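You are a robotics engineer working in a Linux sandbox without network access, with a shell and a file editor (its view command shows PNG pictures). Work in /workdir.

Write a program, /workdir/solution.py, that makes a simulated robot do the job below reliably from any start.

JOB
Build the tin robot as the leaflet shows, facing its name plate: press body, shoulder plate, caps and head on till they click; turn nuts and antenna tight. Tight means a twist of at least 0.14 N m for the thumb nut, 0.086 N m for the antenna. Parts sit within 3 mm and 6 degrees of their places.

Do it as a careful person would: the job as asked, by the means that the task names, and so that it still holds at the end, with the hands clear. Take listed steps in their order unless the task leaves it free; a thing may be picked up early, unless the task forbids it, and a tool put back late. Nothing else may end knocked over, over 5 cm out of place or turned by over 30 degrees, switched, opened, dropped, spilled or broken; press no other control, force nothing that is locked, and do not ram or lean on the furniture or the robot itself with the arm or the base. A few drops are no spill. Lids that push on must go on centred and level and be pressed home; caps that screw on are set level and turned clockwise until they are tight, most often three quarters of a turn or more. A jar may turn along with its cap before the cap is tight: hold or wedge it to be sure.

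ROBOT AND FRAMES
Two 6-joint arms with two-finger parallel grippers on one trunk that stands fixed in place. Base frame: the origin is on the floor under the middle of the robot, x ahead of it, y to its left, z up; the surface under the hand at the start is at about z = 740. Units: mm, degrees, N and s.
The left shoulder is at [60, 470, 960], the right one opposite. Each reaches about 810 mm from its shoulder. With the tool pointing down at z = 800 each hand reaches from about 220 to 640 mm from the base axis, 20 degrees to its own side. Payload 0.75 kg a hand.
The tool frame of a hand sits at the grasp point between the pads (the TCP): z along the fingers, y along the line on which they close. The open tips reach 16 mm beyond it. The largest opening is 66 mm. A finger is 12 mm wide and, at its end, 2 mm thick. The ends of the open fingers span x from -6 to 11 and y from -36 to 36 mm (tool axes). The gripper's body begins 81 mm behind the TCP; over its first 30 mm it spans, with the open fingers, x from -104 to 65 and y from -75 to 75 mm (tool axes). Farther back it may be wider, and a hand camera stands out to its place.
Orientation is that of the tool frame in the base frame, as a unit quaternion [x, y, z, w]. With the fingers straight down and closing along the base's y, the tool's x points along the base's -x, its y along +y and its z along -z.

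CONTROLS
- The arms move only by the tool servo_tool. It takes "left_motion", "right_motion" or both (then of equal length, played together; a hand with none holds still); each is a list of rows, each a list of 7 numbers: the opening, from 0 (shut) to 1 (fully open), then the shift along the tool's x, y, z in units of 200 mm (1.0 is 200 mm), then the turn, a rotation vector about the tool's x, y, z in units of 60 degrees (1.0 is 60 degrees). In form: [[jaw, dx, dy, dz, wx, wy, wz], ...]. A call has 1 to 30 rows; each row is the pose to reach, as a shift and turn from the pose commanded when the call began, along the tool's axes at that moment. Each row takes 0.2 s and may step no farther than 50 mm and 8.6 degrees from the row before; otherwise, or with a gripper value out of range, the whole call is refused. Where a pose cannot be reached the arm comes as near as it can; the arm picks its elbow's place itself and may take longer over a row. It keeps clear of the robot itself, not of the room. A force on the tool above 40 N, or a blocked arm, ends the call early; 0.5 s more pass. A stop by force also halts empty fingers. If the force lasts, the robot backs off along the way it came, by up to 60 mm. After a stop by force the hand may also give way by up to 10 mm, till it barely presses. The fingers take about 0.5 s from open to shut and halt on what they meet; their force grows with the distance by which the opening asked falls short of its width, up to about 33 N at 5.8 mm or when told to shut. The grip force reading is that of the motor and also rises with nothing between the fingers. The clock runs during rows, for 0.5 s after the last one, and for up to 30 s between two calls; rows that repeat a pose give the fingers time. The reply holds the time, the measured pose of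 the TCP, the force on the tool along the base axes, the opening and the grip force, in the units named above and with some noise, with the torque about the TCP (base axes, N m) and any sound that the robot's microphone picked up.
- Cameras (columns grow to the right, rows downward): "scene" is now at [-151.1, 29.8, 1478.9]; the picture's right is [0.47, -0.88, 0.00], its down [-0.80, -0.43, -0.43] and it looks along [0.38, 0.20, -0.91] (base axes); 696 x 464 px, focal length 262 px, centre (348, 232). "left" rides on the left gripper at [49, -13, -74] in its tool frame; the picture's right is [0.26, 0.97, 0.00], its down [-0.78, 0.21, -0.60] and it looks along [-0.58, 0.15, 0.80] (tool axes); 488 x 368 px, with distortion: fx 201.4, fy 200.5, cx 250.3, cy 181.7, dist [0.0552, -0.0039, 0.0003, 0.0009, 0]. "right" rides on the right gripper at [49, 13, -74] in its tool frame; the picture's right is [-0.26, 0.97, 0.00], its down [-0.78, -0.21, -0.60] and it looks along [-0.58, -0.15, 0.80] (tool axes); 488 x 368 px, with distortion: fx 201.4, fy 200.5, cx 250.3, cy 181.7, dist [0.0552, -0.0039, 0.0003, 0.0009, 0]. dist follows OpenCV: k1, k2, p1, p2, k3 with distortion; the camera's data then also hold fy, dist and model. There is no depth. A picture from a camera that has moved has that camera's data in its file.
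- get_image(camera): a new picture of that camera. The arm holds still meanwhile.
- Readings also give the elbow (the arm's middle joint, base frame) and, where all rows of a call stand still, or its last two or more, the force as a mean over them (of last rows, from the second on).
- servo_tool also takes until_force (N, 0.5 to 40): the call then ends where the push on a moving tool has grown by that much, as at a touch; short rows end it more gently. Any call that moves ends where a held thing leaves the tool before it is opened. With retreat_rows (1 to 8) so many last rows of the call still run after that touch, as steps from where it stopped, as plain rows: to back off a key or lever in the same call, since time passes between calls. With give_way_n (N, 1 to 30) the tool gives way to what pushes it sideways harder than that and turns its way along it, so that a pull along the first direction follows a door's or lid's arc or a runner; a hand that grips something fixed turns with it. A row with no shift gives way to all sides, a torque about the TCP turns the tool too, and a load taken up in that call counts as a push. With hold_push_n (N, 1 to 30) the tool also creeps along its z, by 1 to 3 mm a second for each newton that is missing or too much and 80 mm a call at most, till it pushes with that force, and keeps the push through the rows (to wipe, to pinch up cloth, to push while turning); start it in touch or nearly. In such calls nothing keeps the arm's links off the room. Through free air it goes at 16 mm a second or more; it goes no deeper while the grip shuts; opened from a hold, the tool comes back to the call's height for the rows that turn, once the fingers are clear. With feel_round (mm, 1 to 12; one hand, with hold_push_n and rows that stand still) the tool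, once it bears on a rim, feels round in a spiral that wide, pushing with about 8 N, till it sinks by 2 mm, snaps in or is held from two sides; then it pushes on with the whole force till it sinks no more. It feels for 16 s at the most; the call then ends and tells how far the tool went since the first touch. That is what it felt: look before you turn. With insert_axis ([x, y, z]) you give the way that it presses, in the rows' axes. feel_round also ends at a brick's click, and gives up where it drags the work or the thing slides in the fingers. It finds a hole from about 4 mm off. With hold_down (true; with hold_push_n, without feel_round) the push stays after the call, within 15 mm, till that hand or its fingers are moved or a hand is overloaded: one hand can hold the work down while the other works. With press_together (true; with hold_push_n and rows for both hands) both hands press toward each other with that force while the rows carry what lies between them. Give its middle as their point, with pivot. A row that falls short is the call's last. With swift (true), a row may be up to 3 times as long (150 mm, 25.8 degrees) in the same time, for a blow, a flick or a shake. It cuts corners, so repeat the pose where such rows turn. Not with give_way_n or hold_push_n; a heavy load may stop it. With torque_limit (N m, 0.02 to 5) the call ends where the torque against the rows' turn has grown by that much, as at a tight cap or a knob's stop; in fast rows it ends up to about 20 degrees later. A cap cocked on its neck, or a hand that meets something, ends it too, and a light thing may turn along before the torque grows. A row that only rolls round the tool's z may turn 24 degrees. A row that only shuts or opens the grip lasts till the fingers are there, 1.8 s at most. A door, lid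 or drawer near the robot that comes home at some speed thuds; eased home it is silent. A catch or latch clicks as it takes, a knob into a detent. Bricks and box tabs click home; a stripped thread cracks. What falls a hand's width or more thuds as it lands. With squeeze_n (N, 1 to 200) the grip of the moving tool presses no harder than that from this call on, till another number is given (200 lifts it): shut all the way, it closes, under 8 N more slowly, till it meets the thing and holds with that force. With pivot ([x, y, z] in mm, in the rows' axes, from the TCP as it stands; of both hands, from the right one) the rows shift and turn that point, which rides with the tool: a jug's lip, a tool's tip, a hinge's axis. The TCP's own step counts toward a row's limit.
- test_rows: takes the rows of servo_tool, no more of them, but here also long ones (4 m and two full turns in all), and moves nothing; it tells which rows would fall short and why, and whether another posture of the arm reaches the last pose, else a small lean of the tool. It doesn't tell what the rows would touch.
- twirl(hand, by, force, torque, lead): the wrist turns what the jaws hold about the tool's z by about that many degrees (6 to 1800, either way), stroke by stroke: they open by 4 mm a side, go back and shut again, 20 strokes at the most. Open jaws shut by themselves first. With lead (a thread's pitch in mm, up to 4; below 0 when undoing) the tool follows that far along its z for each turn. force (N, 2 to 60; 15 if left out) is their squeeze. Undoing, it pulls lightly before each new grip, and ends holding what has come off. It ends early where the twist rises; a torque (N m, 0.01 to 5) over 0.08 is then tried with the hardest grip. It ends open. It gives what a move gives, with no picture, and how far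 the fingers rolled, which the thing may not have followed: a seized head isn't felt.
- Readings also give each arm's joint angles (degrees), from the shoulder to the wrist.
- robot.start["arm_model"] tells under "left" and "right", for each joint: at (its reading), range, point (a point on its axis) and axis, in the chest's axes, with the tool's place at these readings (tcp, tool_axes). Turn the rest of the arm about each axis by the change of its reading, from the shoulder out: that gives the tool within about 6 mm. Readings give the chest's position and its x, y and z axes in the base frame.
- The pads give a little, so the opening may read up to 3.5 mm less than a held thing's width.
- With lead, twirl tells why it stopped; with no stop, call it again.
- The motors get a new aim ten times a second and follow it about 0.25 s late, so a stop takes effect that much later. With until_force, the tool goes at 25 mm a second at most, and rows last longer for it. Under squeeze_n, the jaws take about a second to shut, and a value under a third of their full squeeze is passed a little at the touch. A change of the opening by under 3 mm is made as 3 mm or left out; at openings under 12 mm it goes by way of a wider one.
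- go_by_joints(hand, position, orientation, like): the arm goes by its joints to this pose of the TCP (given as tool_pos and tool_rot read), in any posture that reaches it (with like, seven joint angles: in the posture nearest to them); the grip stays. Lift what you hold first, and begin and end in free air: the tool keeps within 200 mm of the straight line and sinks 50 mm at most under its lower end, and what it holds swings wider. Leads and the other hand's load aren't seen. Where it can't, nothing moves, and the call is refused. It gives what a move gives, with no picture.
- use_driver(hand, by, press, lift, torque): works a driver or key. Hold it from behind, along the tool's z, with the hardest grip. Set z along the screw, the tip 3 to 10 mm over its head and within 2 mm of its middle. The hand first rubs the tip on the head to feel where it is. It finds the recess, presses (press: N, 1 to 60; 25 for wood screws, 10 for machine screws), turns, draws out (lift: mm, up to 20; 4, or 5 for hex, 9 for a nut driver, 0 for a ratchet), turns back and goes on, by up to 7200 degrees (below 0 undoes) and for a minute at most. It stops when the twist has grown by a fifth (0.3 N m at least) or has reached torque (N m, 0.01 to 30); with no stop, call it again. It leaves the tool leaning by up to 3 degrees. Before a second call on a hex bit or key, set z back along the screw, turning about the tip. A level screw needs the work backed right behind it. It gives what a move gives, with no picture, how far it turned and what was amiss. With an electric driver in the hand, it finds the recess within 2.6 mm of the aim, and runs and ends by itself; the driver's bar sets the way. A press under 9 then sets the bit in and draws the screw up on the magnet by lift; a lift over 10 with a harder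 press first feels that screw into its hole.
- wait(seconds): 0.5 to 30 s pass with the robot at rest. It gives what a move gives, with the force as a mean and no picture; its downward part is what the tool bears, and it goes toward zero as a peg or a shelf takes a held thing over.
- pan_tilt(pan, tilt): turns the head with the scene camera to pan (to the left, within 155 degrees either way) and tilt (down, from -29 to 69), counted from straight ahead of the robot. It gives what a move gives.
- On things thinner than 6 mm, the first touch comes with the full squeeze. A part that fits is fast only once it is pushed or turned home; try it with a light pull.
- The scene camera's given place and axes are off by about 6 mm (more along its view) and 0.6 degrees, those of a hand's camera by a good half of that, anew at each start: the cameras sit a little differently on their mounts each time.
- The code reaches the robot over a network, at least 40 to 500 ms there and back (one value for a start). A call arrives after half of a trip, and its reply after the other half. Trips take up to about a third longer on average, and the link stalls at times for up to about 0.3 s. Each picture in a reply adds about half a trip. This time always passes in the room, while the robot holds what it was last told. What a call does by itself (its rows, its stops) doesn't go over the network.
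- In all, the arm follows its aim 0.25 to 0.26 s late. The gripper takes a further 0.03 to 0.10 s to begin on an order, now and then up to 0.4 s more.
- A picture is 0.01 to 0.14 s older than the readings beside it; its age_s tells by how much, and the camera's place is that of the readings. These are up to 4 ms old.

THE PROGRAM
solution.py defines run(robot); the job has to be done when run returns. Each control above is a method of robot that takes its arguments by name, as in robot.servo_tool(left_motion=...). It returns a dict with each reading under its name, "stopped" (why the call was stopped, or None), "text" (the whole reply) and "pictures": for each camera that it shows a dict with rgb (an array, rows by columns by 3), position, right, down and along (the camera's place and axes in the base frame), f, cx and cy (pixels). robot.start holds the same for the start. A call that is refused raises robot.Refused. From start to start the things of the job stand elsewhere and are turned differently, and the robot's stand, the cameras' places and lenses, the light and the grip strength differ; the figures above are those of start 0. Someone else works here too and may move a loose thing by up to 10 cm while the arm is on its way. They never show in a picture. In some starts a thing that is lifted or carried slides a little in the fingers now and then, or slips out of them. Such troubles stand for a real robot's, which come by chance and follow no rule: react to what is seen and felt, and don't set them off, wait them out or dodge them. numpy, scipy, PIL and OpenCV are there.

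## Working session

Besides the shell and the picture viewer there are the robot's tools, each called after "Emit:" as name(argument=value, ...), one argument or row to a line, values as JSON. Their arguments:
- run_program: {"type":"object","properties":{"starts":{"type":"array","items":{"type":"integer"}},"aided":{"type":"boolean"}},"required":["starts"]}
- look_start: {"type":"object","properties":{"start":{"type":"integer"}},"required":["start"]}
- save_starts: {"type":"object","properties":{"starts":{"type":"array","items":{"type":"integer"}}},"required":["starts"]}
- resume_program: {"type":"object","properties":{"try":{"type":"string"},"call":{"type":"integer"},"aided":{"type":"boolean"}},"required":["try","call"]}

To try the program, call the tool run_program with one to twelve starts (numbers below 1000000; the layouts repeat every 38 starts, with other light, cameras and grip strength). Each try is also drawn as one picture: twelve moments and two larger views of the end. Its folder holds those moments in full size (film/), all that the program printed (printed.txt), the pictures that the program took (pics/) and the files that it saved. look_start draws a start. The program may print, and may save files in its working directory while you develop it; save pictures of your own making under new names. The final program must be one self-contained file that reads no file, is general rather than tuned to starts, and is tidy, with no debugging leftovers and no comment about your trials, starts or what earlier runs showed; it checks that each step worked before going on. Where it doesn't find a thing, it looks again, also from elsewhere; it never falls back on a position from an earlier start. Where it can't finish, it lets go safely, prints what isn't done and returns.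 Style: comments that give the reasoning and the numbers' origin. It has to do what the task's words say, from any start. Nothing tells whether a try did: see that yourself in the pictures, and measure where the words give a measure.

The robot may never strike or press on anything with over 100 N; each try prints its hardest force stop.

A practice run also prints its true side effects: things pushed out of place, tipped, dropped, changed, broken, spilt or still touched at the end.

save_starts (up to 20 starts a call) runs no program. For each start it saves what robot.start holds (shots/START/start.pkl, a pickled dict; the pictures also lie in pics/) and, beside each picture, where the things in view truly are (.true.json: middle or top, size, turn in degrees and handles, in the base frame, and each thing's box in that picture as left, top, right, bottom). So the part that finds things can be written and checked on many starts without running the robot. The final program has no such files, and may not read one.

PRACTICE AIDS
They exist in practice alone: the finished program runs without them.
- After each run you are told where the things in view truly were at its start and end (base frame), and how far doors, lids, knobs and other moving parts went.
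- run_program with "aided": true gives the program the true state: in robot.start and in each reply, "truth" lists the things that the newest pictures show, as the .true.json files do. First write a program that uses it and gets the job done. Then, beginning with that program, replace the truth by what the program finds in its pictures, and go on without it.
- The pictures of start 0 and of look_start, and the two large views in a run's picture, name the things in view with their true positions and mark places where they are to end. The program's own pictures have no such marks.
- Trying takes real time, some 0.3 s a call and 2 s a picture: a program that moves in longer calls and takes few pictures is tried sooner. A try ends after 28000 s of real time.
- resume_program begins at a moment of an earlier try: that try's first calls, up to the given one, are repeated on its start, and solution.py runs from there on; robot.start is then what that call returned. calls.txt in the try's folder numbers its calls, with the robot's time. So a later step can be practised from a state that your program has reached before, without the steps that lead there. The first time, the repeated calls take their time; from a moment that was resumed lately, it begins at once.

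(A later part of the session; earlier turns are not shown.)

```bash
cd /workdir && cat src/d_kin.py src/e_arm.py
```

```text
# ---------------------------------------------------------------------------
# The arm's geometry, and how its true pose differs from its readings.
# ---------------------------------------------------------------------------

class Linkage:
    """Forward and inverse kinematics of one arm, with the lengths taken from robot.start['arm_model']."""

    def __init__(self, start, side):
        model = start['arm_model'][side]
        joints = [0, 1, 3, 4, 5, 6]     # The third entry is a joint that this arm doesn't have.
        points, at = np.array(model['point'])[joints], np.array(model['at'])[joints]
        self.limits = np.array(model['range'], float)[joints]
        self.sign = np.sign(model['axis'][0][2])
        self.shoulder = points[1] + [0, 0, round(start['chest position'][2], -1)]
        self.upper, self.fore, self.hand = np.linalg.norm(
            [points[2] - points[1], points[4] - points[2], model['tcp'] - points[4]], axis=1)
        upper = points[2] - points[1]
        self.kink = math.degrees(math.atan2(upper[:2] @ turn(Z, self.sign * at[0])[:2, 0], upper[2])) - at[1]

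    def frames(self, q):
        """The tool's pose, and the axes of the six joints with a point on each."""
        waist = turn(Z, self.sign * q[0])
        elbow = self.shoulder + (waist @ turn(Y, q[1] + self.kink))[:3, 2] * self.upper
        forearm = waist @ turn(Y, q[1] + q[2] - 90) @ turn(X, self.sign * q[3])
        wrist = elbow + forearm[:3, 0] * self.fore
        axes = forearm @ turn(Y, q[4] + 90) @ turn(Z, self.sign * q[5])
        return (pose(wrist + axes[:3, 2] * self.hand, axes),
                np.array([self.sign * Z, waist[:3, 1], waist[:3, 1], self.sign * forearm[:3, 0], forearm[:3, 1],
                          self.sign * axes[:3, 2]]),
                np.array([self.shoulder, self.shoulder, elbow, wrist, wrist, wrist]))

    def tool(self, q):
        return self.frames(q)[0]

    def slopes(self, q):
        """The tool's pose, and its step along its own axes for one degree of each joint."""
        T, axes, points = self.frames(q)
        R = T[:3, :3]
        return T, np.r_[R.T @ np.cross(axes, T[:3, 3] - points).T * RAD, R.T @ axes.T]

    def sag_and_drag(self, q):
        """How far each joint settles from its command under the arm's weight, and how far friction makes it trail.

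        Both are in degrees, and grow with the levers of the elbow, the wrist and the tool about the joint."""
        T, axes, points = self.frames(q)
        masses = np.array([points[2], points[3], T[:3, 3]])
        levers = np.cross(masses[None] - points[:, None], axes[:, None])[..., 2] / 300
        load, elbow_load = levers[1] @ [0.3, 0.5, 0.5], levers[2] @ [0, 0.5, 0.5]
        return (np.array([0, 0.69 * load + 0.05, 0.5 * elbow_load + 0.1, 1.1 * levers[3, 2], 0.5 * levers[4, 2] + 0.08, 0]),
                np.array([0.34, 0.3 + 0.33 * abs(load), 0.5, 0.17, 0.1, 0.26]))

    def solve(self, T):
        """The joint angles that reach the pose with the elbow up: one set for each way that the wrist can bend."""
        wrist = T[:3, 3] - T[:3, 2] * self.hand - self.shoulder
        span = np.linalg.norm(wrist)
        if not 60 < span < self.upper + self.fore - 1:
            return []
        lift = math.acos((self.upper ** 2 + span ** 2 - self.fore ** 2) / (2 * self.upper * span)) / RAD
        bend = math.acos((self.upper ** 2 + self.fore ** 2 - span ** 2) / (2 * self.upper * self.fore)) / RAD
        waist = heading(wrist)
        shoulder, elbow = angle_between(wrist, Z) - lift - self.kink, 180 - bend + self.kink
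        M = (turn(Z, waist) @ turn(Y, shoulder + elbow - 90))[:3, :3].T @ T[:3, :3]
        pitch = angle_between(M[:, 2], X)
        first, last = heading([-M[2, 2], M[1, 2]]), heading([M[0, 0] * -1, M[0, 1]])
        found = []
        for flip in (0, 180):
            found.append(wrap(np.array([self.sign * waist, shoulder, elbow, self.sign * (first + flip),
                                        -pitch if flip else pitch, self.sign * (last + flip)])))
        return sorted(found, key=lambda q: abs(q[3]))


class TrueTool:
    """The true pose of a tool, as a guess of 24 numbers: what the six joints' readings lack, how the arm's
    foot and the hand are off, and a small rest that holds only near the present posture."""

    SPREAD = [1, 1, 1, 3, 3, 3] + [8, 8, 8, 0.5, 0.5, 0.5] + [1, 1, 1, 0.4, 0.4, 0.4] + [0.6, 0.6, 0.6, 0.2, 0.2, 0.2]

    def __init__(self, linkage):
        self.linkage = linkage
        self.value = np.zeros(24)
        self.q = self.known = None

    def move(self, step):
        self.value = self.value + step

    def away_from(self, value):
        return self.value - value

    def at(self, q):
        """The true pose of the tool at these readings, and how it steps with the 24 numbers."""
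        T, by_joint = self.linkage.slopes(q + self.value[:6])
        foot = shift(*self.linkage.shoulder)
        T = foot @ from_step(self.value[6:12]) @ inv(foot) @ T @ from_step(self.value[12:18] + self.value[18:])
        return T, np.c_[by_joint, adjoint(inv(T) @ foot), np.eye(6), np.eye(6)]

    def link(self):
        if self.known is None or self.known[0] is not self.value or self.known[1] is not self.q:
            self.known = self.value, self.q, self.at(self.q)
        return self.known[2]

    def readings(self, T, margin=0.0):
        """The joint readings at which the true tool has this pose."""
        foot = shift(*self.linkage.shoulder)
        T = foot @ inv(from_step(self.value[6:12])) @ inv(foot) @ T @ inv(from_step(self.value[12:18] + self.value[18:]))
        found = [q - self.value[:6] for q in self.linkage.solve(T)]
        low, high = self.linkage.limits.T
        return [q for q in found if (q > low + margin).all() and (q < high - margin).all()]


# ---------------------------------------------------------------------------
# Moving an arm. Targets are true poses of the tool; the commands lead them by
# the joints' sag and friction.
# ---------------------------------------------------------------------------

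class Trouble(Exception):
    """A step did not go as meant; the message says what was seen or felt."""


def floats(values):
    return np.asarray(values, float).tolist()


def finger_balls():
    """Balls (x, y, z, radius) that fill the finger on the tool's +y side, with its pad at y = 0."""
    balls = []
    for z in (15.2, 12, 8, 3, -4, -13, -24, -37, -52, -70):
        t = min((16.2 - z) / 71.2, 1)
        inner, outer = 6.8 * t, 1.8 + 29.2 * t
        r = (outer - inner) / 2
        balls += [(x, inner + r, z, r) for x in np.linspace(-1.3 - 24.7 * t + r, 8.6 + 16 * t - r, 3)]
    return np.array(balls)


FINGER_BALLS = finger_balls()
# The rail, the large camera, the small camera and the motors, each about 5 mm over size.
PALM_BALLS = np.array([(x, y, -99, 24) for x in (-16, 16) for y in (-55, -28, 0, 28, 55)]
                      + [(-80, 0, -112, 36), (-48, 0, -128, 30), (52, -11, -84, 20), (52, 11, -84, 20),
                         (0, 0, -138, 42), (0, 0, -178, 42)], float)


def moved(T, balls):
    return np.c_[apply(T, balls[:, :3]), balls[:, 3]]


class Arm:
    ROW_SHIFT, ROW_TURN = 48.0, 8.2     # Just under what servo_tool allows a row.
    FULL, GIRTH = 66.0, 45.0            # The largest opening, and the radius of the arm's links.
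    # Degrees that each joint gives for 1 N m, from the torque that is read against the joints' lag.
    GIVE = np.array([0.17, 0.135, 0.14, 0.7, 0.7, 4.0])

    def __init__(self, robot, side, belief):
        self.robot, self.side, self.belief = robot, side, belief
        self.linkage = Linkage(robot.start, side)
        self.tool = belief.add(TrueTool(self.linkage), TrueTool.SPREAD)
        self.take(robot.start)
        self.picture = Picture(robot.start['pictures'][side])
        self.told_mount = inv(self.linkage.tool(self.q)) @ self.picture.read
        self.mount = belief.add(Guess(self.told_mount), [2.5, 2.5, 3.5, 0.3, 0.3, 0.3])
        self.jaw, self.held, self.other = self.FULL, None, None
        self.bias, self.clicks = np.zeros(6), 0
        self.lose_aim()

    @property
    def q(self):
        return self.tool.q

    @property
    def T(self):
        return self.tool.link()[0]

    def refine(self, q, read):
        """The joints are read to 0.1 degree, nearly 1 mm at the hand; the tool's pose tells them ten times finer."""
        T, slopes = self.linkage.slopes(q)
        q = q + np.linalg.solve(slopes.T @ slopes + 0.1 * np.eye(6), slopes.T @ to_step(inv(T) @ read))
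        if self.q is not None:
            keep = np.r_[np.ones(18), np.full(6, math.exp(-np.abs(q - self.q).sum() / 150 - 0.002))]
            self.tool.value = self.tool.value * keep
            self.belief.loosen(self.tool, TrueTool.SPREAD * np.sqrt(1 - keep ** 2), keep)
        self.tool.q = q

    def take(self, reply):
        """Takes over the readings of a reply."""
        own = {key[len(self.side) + 1:]: value for key, value in reply.items() if key.startswith(self.side + '_')}
        self.refine(np.delete(own['joint angles'], 2), pose(own['tool_pos'], Rotation.from_quat(own['tool_rot']).as_matrix()))
        self.opening, self.grip_force = own['opening'], own['gripper_force']
        self.force = np.array(own.get('mean force', own['contact_force']), float)
        self.twist = -self.T[:3, 2] @ own['ft_torque']      # Positive where something resists a clockwise roll.

    def call(self, control, **arguments):
        try:
            reply = getattr(self.robot, control)(**arguments)
        except self.robot.Refused as refusal:
            raise Trouble('%s was refused: %s' % (control, refusal))
        self.take(reply)
        self.other.take(reply)
        self.text = reply['text']
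        self.clicks += 'heard' in self.text and any(sound in self.text.split('heard')[1] for sound in ('snap', 'click'))
        self.stopped = reply['stopped'] or next((key for key in reply if 'out of reach' in key), None)

    def shoot(self):
        self.picture = Picture(self.robot.get_image(camera=self.side)['pictures'][self.side], self.picture.table_tint)
        self.refine(self.q, self.picture.read @ inv(self.told_mount))
        return self.picture

    def balls(self, q=None, opening=None):
        """Balls that fill the arm; those of the fingers come first."""
        q = self.q if q is None else q
        T, _, points = self.linkage.frames(q + self.tool.value[:6])
        finger = FINGER_BALLS + [0, (self.opening if opening is None else opening) / 2, 0, 0]
        links = np.r_[np.linspace(points[3], points[2], 7), np.linspace(points[2], points[1], 5)[1:3]]
        return np.r_[moved(self.tool.at(q)[0], np.r_[finger, finger * [1, -1, 1, 1], PALM_BALLS]),
                     np.c_[links, np.full(len(links), self.GIRTH)]]

    def posture(self, T, near=None, spare=4.0):
        """The readings for a true pose, or None. The wrist stays bent one way, clear of its dead point,
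        and the elbow keeps 16 degrees of bend; `spare` degrees are left to the joints' limits."""
        found = [q for q in self.tool.readings(T, spare) if q[4] > 4 + 2 * spare and abs(q[3]) < 110
                 and q[2] - self.linkage.kink > 8 + 2 * spare]
        return found[0] if found and (near is None or np.abs(found[0] - near).max() < 60) else None

    def line(self, poses, step, near):
        """Readings along straight lines through true poses, `step` mm apart."""
        path = [near]
        for A, B in zip([poses[0]] + poses, poses):
            span = to_step(inv(A) @ B)
            n = math.ceil(max(np.linalg.norm(span[:3]) / step, np.linalg.norm(span[3:]) / min(6, 1 + step / 3), 1))
            for k in range(1, n + 1):
                path.append(self.posture(blend(A, B, k / n), path[-1], 0.5))
                if path[-1] is None:
                    raise Trouble('a straight move is out of reach of the %s arm' % self.side)
        return path[1:]

    def command(self, q, lean):
        """The command that brings the joints to rest at q, when they come from the sides that `lean` tells."""
        sag, drag = self.linkage.sag_and_drag(q)
        return q - sag + lean * drag - self.bias

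    def lose_aim(self):
        """After a call that set its own course, the command is taken to be where the arm would rest."""
        self.lean, self.sure = np.zeros(6), False
        self.aim = self.command(self.q, self.lean)

    def regain_aim(self):
        """Rows count from the last command, which a move by the joints makes known again. In free air only."""
        T = self.linkage.tool(self.aim)
        self.call('go_by_joints', hand=self.side, position=floats(T[:3, 3]), like=floats(np.insert(self.aim, 2, 0)),
                  orientation=floats(Rotation.from_matrix(T[:3, :3]).as_quat()))
        self.sure = not self.stopped

    def split(self, aims):
        """Puts in as many commands as it takes to keep each step within the limits of a row."""
        out, last = [], self.aim
        for aim in aims:
            n = 1
            while True:
                between = np.linspace(last, aim, n + 1)
                poses = [self.linkage.tool(q) for q in between]
                steps = np.array([to_step(inv(A) @ B) for A, B in zip(poses, poses[1:])])
                excess = max(np.linalg.norm(steps[:, :3], axis=1).max() / self.ROW_SHIFT,
                             np.linalg.norm(steps[:, 3:], axis=1).max() / self.ROW_TURN)
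                if excess <= 1:
                    break
                n = max(n + 1, int(n * excess))
            out += list(between[1:])
            last = aim
        return out

    def play(self, aims, jaw=None, **options):
        """Sends rows through these commands, with the opening in mm. Any early end is a Trouble."""
        self.jaw = self.jaw if jaw is None else min(jaw, self.FULL)
        aims = self.split(aims)
        while aims:
            start = inv(self.linkage.tool(self.aim))
            steps = np.array([to_step(start @ self.linkage.tool(aim)) for aim in aims[:30]])
            # A rotation vector wraps round at 180 degrees, so a call ends before that.
            steps = steps[np.logical_and.accumulate(np.linalg.norm(steps[:, 3:], axis=1) < 170)]
            rows = np.c_[np.full(len(steps), self.jaw / self.FULL), steps / np.repeat([200, 60], 3)]
            self.call('servo_tool', **{self.side + '_motion': floats(rows)}, **options)
            self.aim, aims = aims[len(rows) - 1], aims[len(rows):]
            note_joints(self)
            if self.stopped:
                self.lose_aim()
                raise Trouble('the %s arm was stopped: %s' % (self.side, self.stopped))

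    def lead(self, path, last):
        """The commands that draw the joints along a path of readings; a joint that hardly moves keeps its lean."""
        aims = []
        for q in path:
            moving = np.abs(q - last) > 0.15
            self.lean, last = np.where(moving, np.sign(q - last), self.lean), np.where(moving, q, last)
            aims.append(self.command(q, self.lean))
        return aims

    def glide(self, *poses, step=20.0, jaw=None):
        """Moves along straight lines."""
        self.play(self.lead(self.line([self.T, *poses], step, self.q)[1:], self.q), jaw)

    def land(self, start, end, step, jaw=None, free=True):
        """Moves from `start` to `end` so that it arrives within a millimetre.

        A joint stops anywhere within its band of friction, unless it is drawn there from a known side.
        So every joint is first wound back beyond that band. A landing in free air also teaches the bias."""
        path = self.line([start, end], step, self.q)
        travel = path[-1] - path[0]
        self.lean = np.where(np.abs(travel) > [0.5, 0.1, 0.1, 0.5, 0.5, 0.5], np.sign(travel), [1, 1, 1, 1, 0, 1])
        back = self.command(path[0], -self.lean) - self.lean * np.maximum(0.3 - 0.3 * np.abs(travel), 0)
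        self.play([back, back] + [self.command(q, self.lean) for q in path[1:]], jaw)
        if free and self.sure:
            self.bias += 0.3 * np.clip(self.q - path[-1], -0.4, 0.4)

    def bend(self, force):
        """What to add to the command for the tool to push with this force (N, base axes) and in no other way."""
        T, axes, points = self.linkage.frames(self.q)
        return self.GIVE * (np.cross(axes, T[:3, 3] - points) @ force) / 1000

    def grip(self, jaw, **options):
        self.play([self.aim], jaw, **options)

    def roll(self, by, rate, **options):
        """Turns the wrist alone, clockwise by so many degrees, `rate` to a row. Returns whether it was stopped."""
        count = max(math.ceil(abs(by) / rate), 1)
        rows = [[self.jaw / self.FULL, 0, 0, 0, 0, 0, float(by * k / count / 60)] for k in range(1, count + 1)]
        self.call('servo_tool', **{self.side + '_motion': rows}, **options)
        self.aim = self.aim + [0, 0, 0, 0, 0, by * self.linkage.sign]
        if self.stopped:
            self.lose_aim()
        return bool(self.stopped)
```

```bash
cd /workdir && cat src/f_scene.py
```

```text
# ---------------------------------------------------------------------------
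# What the program knows of the table, and how the arms move over it.
# ---------------------------------------------------------------------------

def downward(point, yaw=0.0, pitch=0.0):
    """A tool pointing down with its camera behind it as it faces `yaw`; `pitch` swings the fingers ahead."""
    return shift(*point) @ turn(Z, yaw) @ turn(Y, 180 - pitch)


def raised(T, height):
    return shift(0, 0, height) @ T


class Part:
    """A thing on the table, in a hand or in its place; its chain leads from the base frame to it."""

    def __init__(self, kind):
        self.kind, self.shape = kind, SHAPES[kind]
        self.guess, self.links = None, []       # It has no guess while it is missing.
        self.host = None                        # The part or arm that it rides on.
        self.built = kind == 'stand'

    @property
    def chain(self):
        host = self.host
        return ([] if host is None else [host.tool] if isinstance(host, Arm) else host.chain) + self.links

    @property
    def root(self):
        return self.host.root if isinstance(self.host, Part) else self

    @property
    def T(self):
        return follow(self.chain)[0]

    @property
    def centre(self):
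        return apply(self.T, self.shape.centre)


class Scene:
    def __init__(self, robot):
        self.robot, self.belief = robot, Belief()
        self.left, self.right = self.arms = [Arm(robot, side, self.belief) for side in ('left', 'right')]
        self.left.other, self.right.other = self.right, self.left
        self.fixtures = [(np.eye(4), DECK)]     # The poses and shapes of what is only in the way.
        self.table = None                       # The outline of the table's top, as far as it was seen.
        self.kit = [Part(kind) for kind in SHAPES for _ in range(2 if kind in TWINS else 1)]
        for part in self.kit:
            if part.kind in RACKED:
                self.put(part, self.first('rack'), shift(*RACKED[part.kind]), [1, 0.5, 0.5, 2, 1, 1])
        for arm in self.arms:
            self.belief.fit(self.fingers(arm, arm, 1.0), (14, 8, 4, 2))

    @property
    def parts(self):
        """The parts whose places are known."""
        return [part for part in self.kit if part.root.guess]

    def first(self, kind):
        return next(part for part in self.kit if part.kind == kind)

    def put(self, part, host, T, spread, about=None):
        """Gives the part a new guess: T in the frame of its host, which is a part, an arm or None for the table.

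        The spread counts along the host's axes, and its turns are about the part's middle or the point `about`."""
        self.forget(part)
        middle = shift(*(apply(T, part.shape.centre) if about is None else about))
        part.guess = self.belief.add(Guess(middle), spread)
        part.host, part.links = host, [part.guess, inv(middle) @ T]
        if host in self.arms:
            host.held = part

    def lay(self, part, T, slack=3.0, spin=4.0):
        self.put(part, None, T, [slack, slack, 0.15, 0.1, 0.1, spin])

    def forget(self, part):
        self.belief.drop(part.guess)
        if part.host in self.arms:
            part.host.held = None
        part.guess, part.links, part.host = None, [], None

    # Looking.

    def fingers(self, viewer, arm, weight=0.0):
        chain = [Back(viewer.mount)] + ([] if arm is viewer else [Back(viewer.tool), arm.tool])
        return [Sighting(viewer.picture, FINGERS[s], chain + [shift(0, s * arm.opening / 2, 0)], weight) for s in BOTH]

    def sightings(self, viewer, wanted):
        """The wanted parts as the viewer's last picture should show them, followed by all that may hide them."""
        eye = [Back(viewer.mount), Back(viewer.tool)]
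        found = [Sighting(viewer.picture, part.shape, eye + part.chain) for part in wanted]
        found += [Sighting(viewer.picture, part.shape, eye + part.chain, 0.0) for part in self.parts if part not in wanted]
        found += [Sighting(viewer.picture, PALM, eye + [viewer.other.tool], 0.0)]
        return found + self.fingers(viewer, viewer) + self.fingers(viewer, viewer.other)

    def snap(self, viewer, parts, reach):
        """Shifts the guesses so that the parts cover the right colours, up to `reach` pixels away."""
        sightings = self.sightings(viewer, parts)
        offset, _ = best_shift(sightings, reach)
        first = sightings[0]
        chain = first.chain + [shift(*first.shape.centre)]
        T, cov = follow(chain)[0], self.belief.cov
        ray = viewer.picture.rays(viewer.picture.project(T[:3, 3]) + offset)[0]
        self.belief.pin(chain, pose(ray * np.linalg.norm(T[:3, 3]), T), [1.5, 1.5, 1.5, 99, 99, 99])
        self.belief.cov = cov

    def fit(self, viewers, parts, reaches=(6, 3, 2), search=0):
        """Fits the parts to the viewers' last pictures. Returns the share of each part's edges that was found.

        A part that isn't found must not bend the calibration, so the fit is then made again without it."""
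        saved = self.belief.save()
        if search:
            self.snap(viewers[0], parts, search)
        views = [self.sightings(viewer, parts) for viewer in viewers]
        jump = self.belief.fit([s for view in views for s in view], reaches)
        seen = {part: sum(view[k].seen for view in views) for k, part in enumerate(parts)}
        found = {part: sum(view[k].seen * view[k].support for view in views) / max(seen[part], 8)
                 for k, part in enumerate(parts)}
        note_fit(self, viewers, views, parts, found, seen, jump)
        self.hidden = [part for part in parts if seen[part] < 8]
        good = [part for part in parts if found[part] > FOUND or part in self.hidden]
        if len(good) < len(parts):
            self.belief.restore(saved)
            if good:
                self.belief.fit([s for viewer in viewers for s in self.sightings(viewer, good)], reaches)
        return found

    def look(self, viewers, parts, **how):
        for viewer in viewers:
            viewer.shoot()
        return self.fit(viewers, parts, **how)

    def aimed(self, arm, point, axes, distance, spot=(0, -0.2)):
        """The tool's pose with these axes that has the point in view just beyond the fingertips."""
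        return pose(point - axes[:3, :3] @ apply(arm.mount.value, unit([*spot, 1]) * distance), axes)

    # Keeping clear.

    def obstacles(self, skip=()):
        return [(part.T, part.shape) for part in self.parts
                if part not in skip and not isinstance(part.host, Arm)] + self.fixtures

    def load(self, arm):
        """The balls of what the arm holds, in the tool's axes."""
        return moved(inv(arm.T) @ arm.held.T, arm.held.shape.balls) if arm.held else np.zeros((0, 4))

    def gaps(self, arm, balls, obstacles, others=None):
        """How far each ball is from the table, the obstacles, the arm's own foot and the other arm (up to 30 mm)."""
        P, r = balls[:, :3], balls[:, 3]
        gaps = np.minimum(P[:, 2] - TABLE_Z - r, 30)
        for T, shape in obstacles:
            gaps = np.minimum(gaps, shape.gaps(apply(inv(T), P), r))
        foot = np.linalg.norm(P[:, :2] - arm.linkage.shoulder[:2], axis=1) - r - 110
        gaps = np.minimum(gaps, np.where(r < Arm.GIRTH, np.maximum(foot, P[:, 2] - r - arm.linkage.shoulder[2] - 50), 30))
        if others is None:
            others = np.r_[arm.other.balls(), moved(arm.other.T, self.load(arm.other))]
        if len(others):
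            # The robot refuses moves that bring its arms within some 20 mm of each other.
            gaps = np.minimum(gaps, (cdist(P, others[:, :3]) - others[:, 3]).min(1) - r - 20)
        return gaps

    def free(self, arm, corners, obstacles, margin, ends=(0, -1)):
        """Whether a path of readings keeps the margin clear of everything, or as much as its given ends allow."""
        path = [corners[0]]
        for a, b in zip(corners, corners[1:]):
            path += list(np.linspace(a, b, 2 + int((np.abs(b - a) * [10, 10, 7, 4, 4, 2]).sum() / 14))[1:])
        load, opening = self.load(arm), max(arm.opening, arm.jaw)
        balls = np.array([np.r_[arm.balls(q, opening), moved(arm.tool.at(q)[0], load)] for q in path])
        gaps = self.gaps(arm, balls.reshape(-1, 4), obstacles).reshape(len(path), -1)
        wanted = np.full(gaps.shape, margin)
        for end in ends:
            away = np.linalg.norm(balls[..., :3] - balls[end, :, :3], axis=2)
            wanted = np.minimum(wanted, gaps[end].min() - 1.5 + 0.12 * away)
        return (gaps >= wanted).all()

    def exits(self, arm, q, height, obstacles, margin):
        """Yields free ways from q up to a height: straight up, toward the shoulder or out to a side."""
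        T = arm.tool.at(q)[0]
        inward = heading(arm.linkage.shoulder - T[:3, 3])
        for angle, length in ((0, 0), (0, 50), (90, 60), (-90, 60), (180, 60), (0, 120), (60, 130), (-60, 130), (0, 220)):
            aside = shift(*(turn(Z, inward + angle)[:3, 0] * length))
            low, top = (arm.posture(aside @ raised(T, max(z - T[2, 3], 0)), q, 1.0) for z in (0, height))
            for way in ([q, top], [q, low, top]):
                if all(p is not None for p in way) and self.free(arm, way, obstacles, margin, [0]):
                    yield way
                    break

    def route(self, arm, goal):
        """The lowest free path: a part that slips has the least way to fall."""
        obstacles = self.obstacles()
        for margin in (15.0, 7.0):
            if self.free(arm, [arm.q, goal], obstacles, margin):
                return [goal]
            for height in (815, 860, 910, 970, 1040, 1120):
                ups, downs = (list(islice(self.exits(arm, q, height, obstacles, margin), 3)) for q in (arm.q, goal))
                for up, down in product(ups, downs):
                    if self.free(arm, [up[-1], down[-1]], obstacles, margin):
                        return up[1:] + down[::-1]
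        return None

    def travel(self, arm, goal, jaw=None):
        """Takes the arm through free air to these readings; the other arm makes way if need be."""
        if not arm.sure:
            arm.regain_aim()
        corners = self.route(arm, goal)
        if corners is None and not self.parked(arm.other) and not arm.other.held:
            self.park(arm.other)
            corners = self.route(arm, goal)
        if corners is None:
            raise Trouble('no free way was found for the %s arm' % arm.side)
        aims, last = [], arm.q
        for q in corners:
            if np.abs(q - last).max() > 0.2 or q is goal:
                # The arm follows 0.25 s late; a repeated row keeps it from cutting the corner.
                aims += arm.lead([q], last) * (1 if q is goal else 2)
                last = q
        arm.play(aims, jaw)

    def rest_posture(self, arm):
        """High up and on the arm's own side, with the wrist rolled as it is."""
        inward = -np.sign(arm.linkage.shoulder[1])
        return np.array([arm.linkage.sign * inward * 10, -12, 100, 0, 85, arm.q[5]])

    def parked(self, arm):
        return np.abs(arm.q - self.rest_posture(arm)).max() < 4

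    def park(self, arm):
        if not self.parked(arm):
            goal = self.rest_posture(arm)
            if self.route(arm, goal) is None:
                raise Trouble('the %s arm has no free way out' % arm.side)
            self.travel(arm, goal)

    def watch(self, viewer, point, subjects, worker_postures=()):
        """Brings the viewer's camera to where it sees the most of the subjects from the side, clear of the other arm."""
        worker, obstacles = viewer.other, self.obstacles()
        others = np.concatenate([worker.balls(q) for q in [worker.q, *worker_postures]]
                                + [moved(worker.T, self.load(worker))])
        facing = heading(point - viewer.linkage.shoulder)
        sightings = [s for s in self.sightings(viewer, subjects) if s.chain[1:2] and isinstance(s.chain[1], Back)]
        places = [follow(s.chain[2:])[0] for s in sightings]
        own, options = self.fingers(viewer, viewer), []
        for yaw in facing + np.arange(-75, 76, 15):
            for pitch in (45, 30, 15, 60):
                for distance in (190, 215, 240, 280):
                    T = self.aimed(viewer, point, downward(point, yaw, pitch), distance)
                    q = viewer.posture(T)
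                    if q is None or self.gaps(viewer, viewer.balls(q), obstacles, others).min() < 12:
                        continue
                    for s, place in zip(sightings, places):
                        s.chain = [inv(T @ viewer.mount.value) @ place]
                    lay_out(sightings + own, 5)
                    merit = np.sqrt([s.weights.sum() for s in sightings[:len(subjects)]]).prod() ** (1 / len(subjects))
                    options.append((merit * (1 - np.abs(q - viewer.q).sum() / 3000), q))
                    break
        for _, q in sorted(options, key=lambda option: -option[0])[:4]:
            if self.route(viewer, q) is not None:
                self.travel(viewer, q, Arm.FULL)
                return True
        return False
```

```bash
cd /workdir && cat src/g_find.py
```

```text
# ---------------------------------------------------------------------------
# Finding the parts: the scene camera shows where something lies, and a hand's camera what it is.
# ---------------------------------------------------------------------------

def grown(mask, by):
    return cv2.dilate(mask.astype(np.uint8), cv2.getStructuringElement(cv2.MORPH_ELLIPSE, (2 * by + 1,) * 2)) > 0


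def opened(mask, size):
    """The mask without what is thinner than `size` pixels."""
    return ndimage.binary_opening(mask, np.ones((size, size)))


def islands(mask):
    """The mask's connected pieces, the largest first, each as an array of pixels (column, row)."""
    labels, count = ndimage.label(mask, np.ones((3, 3)))
    return sorted((np.argwhere(labels == k + 1)[:, ::-1] for k in range(count)), key=len, reverse=True)


def posed(family, P):
    return [(P @ T, shape) for T, shape in family]


class View:
    """A picture with its camera's pose C, for comparing whole areas of colour."""

    def __init__(self, picture, C):
        self.picture, self.C, self.gains = picture, C, {}
        self.grid = np.dstack(np.meshgrid(np.arange(picture.width), np.arange(picture.height)))
        self.rays = (picture.rays(self.grid) @ C[:3, :3].T).reshape(picture.height, picture.width, 3)
        self.green = picture.likeness(TABLE) > 0.45

    def ground(self, uv, height=0.0):
        """Where the pixels lie on a level this far above the table."""
        rays = self.picture.rays(uv) @ self.C[:3, :3].T
        return self.C[:3, 3] + rays * (TABLE_Z + height - self.C[2, 3]) / np.minimum(rays[:, 2:], -0.05)

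    def pixels(self, points):
        return self.picture.project(apply(inv(self.C), points))

    def paint(self, bodies, window=np.s_[:, :], margin=0.0):
        """The colours that these posed shapes would show in a window of the picture; -1 where there is none."""
        rays = self.rays[window].reshape(-1, 3)
        depth, colours = np.full(len(rays), np.inf), np.full(len(rays), -1)
        for T, shape in bodies:
            d, c = (shape if margin else shape.painted).cast(apply(inv(T), self.C[:3, 3]), rays @ T[:3, :3], margin)
            colours[d < depth] = c[d < depth]
            depth = np.minimum(depth, d)
        return colours.reshape(self.rays[window].shape[:2])

    def window(self, bodies, samples=999):
        """The part of the picture that holds the shapes, thinned out to about so many samples a side."""
        uv = self.pixels(np.concatenate([apply(T, shape.vertices) for T, shape in bodies]))
        low, high = (np.clip(c, 0, [self.picture.width, self.picture.height]).astype(int) for c in (uv.min(0) - 1, uv.max(0) + 2))
        step = 1 + (high - low).max() // samples
        return np.s_[low[1]:high[1]:step, low[0]:high[0]:step]

    def gain(self, colour):
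        """What a pixel says for a shape that has this colour there: 1.3 if it has it too, -1 if it is bare table."""
        if colour not in self.gains:
            like = self.picture.likeness
            if colour == HOLE:
                # A hole shows its dark wall or the table, but not the bright paint round it.
                paint = np.max([like(c) for c in (RED, BLUE, YELLOW, ORANGE)], axis=0)
                gain = 0.3 + np.maximum(1 - paint, ramp(self.picture.tint[..., 2], -0.6, -1.1))
            else:
                gain = 0.3 + like(colour) - 1.3 * like(TABLE)
            self.gains[colour] = gain.astype(np.float32)
        return self.gains[colour]


class Draft:
    """One answer to what a blob is: a part with its riders, at the pose P."""

    def __init__(self, part, family, rest, P):
        self.part, self.family, self.rest, self.P = part, family, rest, P

    def settle(self, view, blob):
        """Slides the draft to where it explains the most. Returns False if its size or main colour rules it out."""
        bodies = posed(self.family, self.P)
        window = view.window(bodies, 30)
        colours, area = view.paint(bodies, window), window[0].step ** 2
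        uv, colours = view.grid[window][colours >= 0], colours[colours >= 0]
        if not (0.35 < len(uv) * area / len(blob) < 2.8
                and view.picture.likeness(np.bincount(colours).argmax())[blob[:, 1], blob[:, 0]].mean() > 0.12):
            return False
        nudges = np.linspace(-0.2, 0.2, 5) * math.sqrt(len(blob))
        shifts = blob.mean(0) - uv.mean(0) + np.array(list(product(nudges, nudges)))
        gains = area * sum(sample(view.gain(c), uv[colours == c][:, None] + shifts).sum(0) for c in np.unique(colours))
        self.gain = gains.max()
        self.move(view, view.pixels(apply(self.P, self.part.shape.centre)) + shifts[gains.argmax()], self.P)
        return True

    def move(self, view, uv, P):
        """Lays the draft on the table with its middle at a pixel, turned as P is."""
        M = P @ inv(self.rest)
        spot = view.ground(uv, apply(self.rest, self.part.shape.centre)[2] - TABLE_Z)[0]
        self.P = shift(*spot[:2]) @ turn(Z, heading([M[0, 0] + M[1, 1], M[1, 0] - M[0, 1]])) @ self.rest

    def sharpen(self, view, fingers):
        """Fits the draft's edges, with some freedom off the table for a camera that isn't calibrated yet."""
        middle = shift(*apply(self.P, self.part.shape.centre))
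        guess = Guess(middle)
        Belief((guess, [4, 4, 5, 2, 2, 9])).fit(
            [Sighting(view.picture, shape, [inv(view.C), guess, inv(middle) @ T])
             for T, shape in posed(self.family, self.P)] + fingers, (6, 3, 2))
        fitted = guess.value @ inv(middle) @ self.P
        self.move(view, view.pixels(guess.value[:3, 3]), fitted)
        bodies = posed(self.family, fitted)
        window = view.window(bodies)
        self.colours, self.gains = np.full(view.green.shape, -1), np.zeros(view.green.shape)
        self.colours[window] = view.paint(bodies, window)
        for colour in np.unique(self.colours[self.colours >= 0]):
            self.gains[self.colours == colour] = view.gain(colour)[self.colours == colour]
        self.gain = self.gains.sum()
        self.quality = self.gain / 1.3 / max((self.colours >= 0).sum(), 1)

    def same(self, other):
        if other.part is not self.part or other.rest is not self.rest:
            return False
        repeat = REPEAT.get(self.part.kind, 360) if abs(self.rest[2, 2]) > 0.9 else 180 if self.part.kind in ENDS_ALIKE else 360
        return abs(wrap(heading((self.P @ inv(other.P))[:3, 0]) * 360 / repeat)) * repeat / 360 < 20

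    def lead_over(self, other):
        """How many pixels speak for this draft against the other, leaving out slivers along the edges."""
        return (self.gains - other.gains)[opened(self.colours != other.colours, 2)].sum()


class Finder(Scene):
    # Till the parts are found, the hands stay above the tallest of them, the stand's rods.
    UNKNOWN = (shift(500, 0, TABLE_Z), Shape(box(1000, 2000, 0, 100, BLACK)))

    def family(self, root):
        return [(inv(root.T) @ part.T, part.shape) for part in self.kit if part.root is root]

    def missing(self):
        return [part for part in self.kit if part.host is None and not part.guess]

    def identify(self, view, blob, fingers):
        """The draft that explains the blob best, with its lead over the next best; None if there is none."""
        roots = {part.kind: part for part in self.kit if part.host is None}
        drafts = []
        for kind, part in roots.items():
            family = self.family(part)
            for up in RESTS[kind]:
                rest, repeat = resting(part.shape, up), REPEAT.get(kind, 360) if abs(up[2]) > 0.9 else 360
                for yaw in range(0, repeat, 15):
                    draft = Draft(part, family, rest, None)
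                    draft.move(view, blob.mean(0), turn(Z, yaw) @ rest)
                    if draft.settle(view, blob):
                        drafts.append(draft)
                    elif yaw == 0:
                        break
        best = []
        for draft in sorted(drafts, key=lambda draft: -draft.gain):
            if len(best) < 10 and draft.gain > 0.6 * max([d.gain for d in best] + [0]) and not any(map(draft.same, best)):
                best.append(draft)
        for draft in best:
            draft.sharpen(view, fingers)
        best.sort(key=lambda draft: -draft.gain)
        best = [draft for k, draft in enumerate(best) if not any(map(draft.same, best[:k]))]
        for draft in best:
            draft.lead = min((draft.lead_over(other) for other in best if other is not draft), default=99)
        note_drafts(view, blob, best)
        return max(best, key=lambda draft: draft.lead, default=None)

    def scan(self, arm, point, lenient):
        """Finds what the arm's last picture shows besides the known parts. Returns whether all is clear at the point.

        A thing that is partly hidden, or that could as well be another, waits for a better view unless `lenient`."""
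        picture, C = arm.picture, arm.T @ arm.mount.value
        known = sorted((part for part in self.parts if not isinstance(part.root.host, Arm)
                        and 0 < apply(inv(C), part.centre)[2] < 330
                        and picture.inside(picture.project(apply(inv(C), part.centre)))), key=lambda part: -part.shape.radius)
        if known:
            found = self.fit([arm], known, (8, 4, 2), 20)
            known = [part for part in known if found[part] > FOUND or part in self.hidden]
        view, fingers = View(picture, arm.T @ arm.mount.value), self.fingers(arm, arm)
        ground = view.ground(view.grid[::2, ::2]).reshape(-1, 3)
        off = cv2.resize(((ground[:, :2] @ self.table[:, :2].T + self.table[:, 2]).max(1) > 60).astype(np.uint8)
                         .reshape(view.grid[::2, ::2].shape[:2]), view.green.shape[::-1], interpolation=cv2.INTER_NEAREST) > 0
        hiding = [(view.C @ follow(s.chain)[0], s.shape) for s in fingers]
        blocked = grown(view.paint(hiding, margin=1.0) >= 0, 3) | off | ~picture.inside(view.grid, 2)
        blocked |= view.paint([f for f in self.fixtures if f is not self.UNKNOWN], margin=1.0) >= 0
        rest = ~view.green & ~blocked & (view.paint([(part.T, part.shape) for part in known], margin=3.0) < 0)
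        clear, tried = True, np.zeros_like(rest)
        for _ in range(12):
            blobs = [(blob, view.ground(blob.mean(0), 12)[0]) for blob in islands(opened(rest & ~tried, 2)) if len(blob) > 30]
            # The smallest part covers 200 square millimetres.
            blobs = [(blob, spot) for blob, spot in blobs if np.linalg.norm(spot - view.C[:3, 3]) < 320
                     and len(blob) * (apply(inv(view.C), spot)[2] / picture.f[0]) ** 2 > 110]
            if not blobs or not self.missing():
                break
            blob, spot = blobs[0]
            cut = grown(blocked, 1)[blob[:, 1], blob[:, 0]].any()
            wanted = np.linalg.norm(view.ground(blob, 12) - point, axis=1).min() < 25
            draft = self.identify(view, blob, fingers) if wanted or not cut else None
            if (draft and draft.quality > 0.45 and (wanted and lenient or not cut and draft.lead > 12)
                    and self.adopt(arm, draft, known)):
                rest &= ~grown(draft.colours >= 0, 3)
            else:
                tried[blob[:, 1], blob[:, 0]] = True
                clear = clear and not wanted
        return clear

    def adopt(self, arm, draft, seen):
        """Takes the draft for a known part of its kind that should be near there, or else for a missing one."""
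        kin = [part for part in self.kit if part.kind == draft.part.kind and part.host is None and part not in seen]
        spot = apply(draft.P, draft.part.shape.centre)
        kin = [part for part in kin if part.guess and np.linalg.norm(part.centre - spot) < 45] + [part for part in kin if not part.guess]
        if not kin:
            return False
        self.lay(kin[0], draft.P, 25, 10)
        family = [part for part in self.kit if part.root is kin[0]]
        if max(self.fit([arm], family, (4, 2)).values()) < FOUND:
            self.forget(kin[0])
            return False
        seen += family
        note('  found', kin[0].kind, kin[0].centre, kin[0].T[2, :3], heading(kin[0].T[:3, 0]))
        return True

    def viewpoints(self, arm, point):
        """Yields postures that show the point steeply, the first from the arm's side and the others from round about."""
        facing = heading(point - arm.linkage.shoulder)
        for yaws in ((0, 25, -25), (70, 45), (-70, -45), (140, 110, -140, -110)):
            for yaw, distance, pitch in product(yaws, (215, 245, 280), (0, 12, 25)):
                q = arm.posture(self.aimed(arm, point, downward(point, facing + yaw, pitch), distance, (0, -0.3)))
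                if q is not None and self.gaps(arm, arm.balls(q, Arm.FULL), self.obstacles(), ()).min() > 15:
                    yield q
                    break

    def inspect(self, point):
        arm = min(self.arms, key=lambda arm: np.linalg.norm(point - arm.linkage.shoulder) + 120 * self.parked(arm))
        postures = list(self.viewpoints(arm, point)) or list(self.viewpoints(arm := arm.other, point))
        self.park(arm.other)
        for q in postures:
            self.travel(arm, q, Arm.FULL)
            arm.shoot()
            note_view(self, arm, point)
            if self.scan(arm, point, q is postures[-1]):
                return

    def overview(self):
        """A picture of the whole table, with both arms out of the way."""
        for arm in self.arms:
            self.park(arm)
        if self.table is None:
            self.left.call('pan_tilt', pan=0, tilt=50)
        picture = Picture(self.robot.get_image(camera='scene')['pictures']['scene'])
        view = View(picture, picture.read)
        if self.table is None:
            self.map_table(view)
        return view

    def map_table(self, view):
        """The table is the hull of the largest green area, and the leaflet the largest white area on it."""
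        top = cv2.convexHull(islands(opened(view.green, 3))[0].astype(np.int32))
        self.table = ConvexHull(view.ground(top)[:, :2]).equations
        tint = view.picture.tint
        white = (tint[..., 0] + tint[..., 1] > 0.15) & (np.abs(tint[..., 0] - tint[..., 1]) < 0.2) & (tint[..., 2] > 0.05)
        white &= cv2.fillConvexPoly(np.zeros(white.shape, np.uint8), top, 1) > 0
        sheet = islands(ndimage.binary_closing(white, np.ones((3, 3))))[0]
        foot = view.ground([(u, sheet[sheet[:, 0] == u, 1].max() + 0.5) for u in np.unique(sheet[:, 0])])
        # Parts in front of the leaflet notch its foot line, so the line that the most points lie on is taken.
        lines = [(a, unit(b - a)) for a, b in zip(foot, foot[len(foot) // 3:])]
        near = max((np.abs(np.cross(way, foot - a)[:, 2]) < 6 for a, way in lines), key=np.sum)
        slope, offset = np.polyfit(foot[near, 1], foot[near, 0], 1)
        y = (foot[near, 1].min() + foot[near, 1].max()) / 2
        self.fixtures.append((shift(slope * y + offset, y, TABLE_Z) @ turn(Z, -heading([1, slope])), LEAFLET))

    def gone(self, view, part):
        """Whether the scene picture shows bare table where the part should be, give or take 15 mm."""
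        bodies = posed(self.family(part), part.T)
        window = view.window(bodies)
        own = view.paint(bodies, window) >= 0
        return own.any() and grown(opened(~view.green, 2), 4)[window][own].mean() < 0.4

    def leads(self, view, thorough):
        """Points to look at: what the scene picture shows besides the known parts, then what it could not see."""
        known = view.paint([body for body in self.obstacles() if body is not self.UNKNOWN], margin=9.0) >= 0
        ground = view.ground(view.grid)
        inside = ((ground[:, :2] @ self.table[:, :2].T + self.table[:, 2]).max(1) < -6).reshape(known.shape)
        points = [view.ground(blob.mean(0), 12)[0] for blob in islands(opened(~view.green & inside & ~known, 2)) if len(blob) > 7]
        if thorough:
            grid = np.array(list(product(range(230, 800, 95), range(-650, 800, 95), [TABLE_Z + 12])))
            round_about = np.array(list(product(*[range(-45, 46, 15)] * 2, [-12])))
            hidden = 1 - sample(view.green.astype(np.float32), view.pixels(grid[:, None] + round_about)).mean(1)
            inside = (grid[:, :2] @ self.table[:, :2].T + self.table[:, 2]).max(1) < 30
            points += [grid[k] for k in np.argsort(-hidden) if inside[k] and hidden[k] > 0.05]
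        return [p for p in points if min(np.linalg.norm((p - arm.linkage.shoulder)[:2]) for arm in self.arms) < 800]

    def take_stock(self, needed):
        """Checks that the loose parts are still where they were, and looks for the missing ones.

        Only for the kinds that are `needed` does it also search what the scene camera can't see."""
        view = self.overview()
        for part in self.parts:
            if part.host is None and self.gone(view, part):
                note('gone', part.kind, part.centre)
                self.forget(part)
        visited = []
        self.fixtures.append(self.UNKNOWN)
        try:
            while self.missing():
                leads = self.leads(view, any(part.kind in needed for part in self.missing()))
                leads = [p for p in leads if all(np.linalg.norm(p - other) > 20 for other in visited)]
                if not leads:
                    break
                visited.append(leads[0])
                note('lead', leads[0], len(leads), [part.kind for part in self.missing()][:4])
                self.inspect(leads[0])
        finally:
            self.fixtures.pop()

    def seek(self, arm, part):
        """The part is not where it was thought to be; it may still be in the picture."""
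        point, root = part.centre, part.root
        self.forget(root)
        self.scan(arm, point, False)
        if not root.guess:
            raise Trouble('the %s is not where it was' % root.kind)
```

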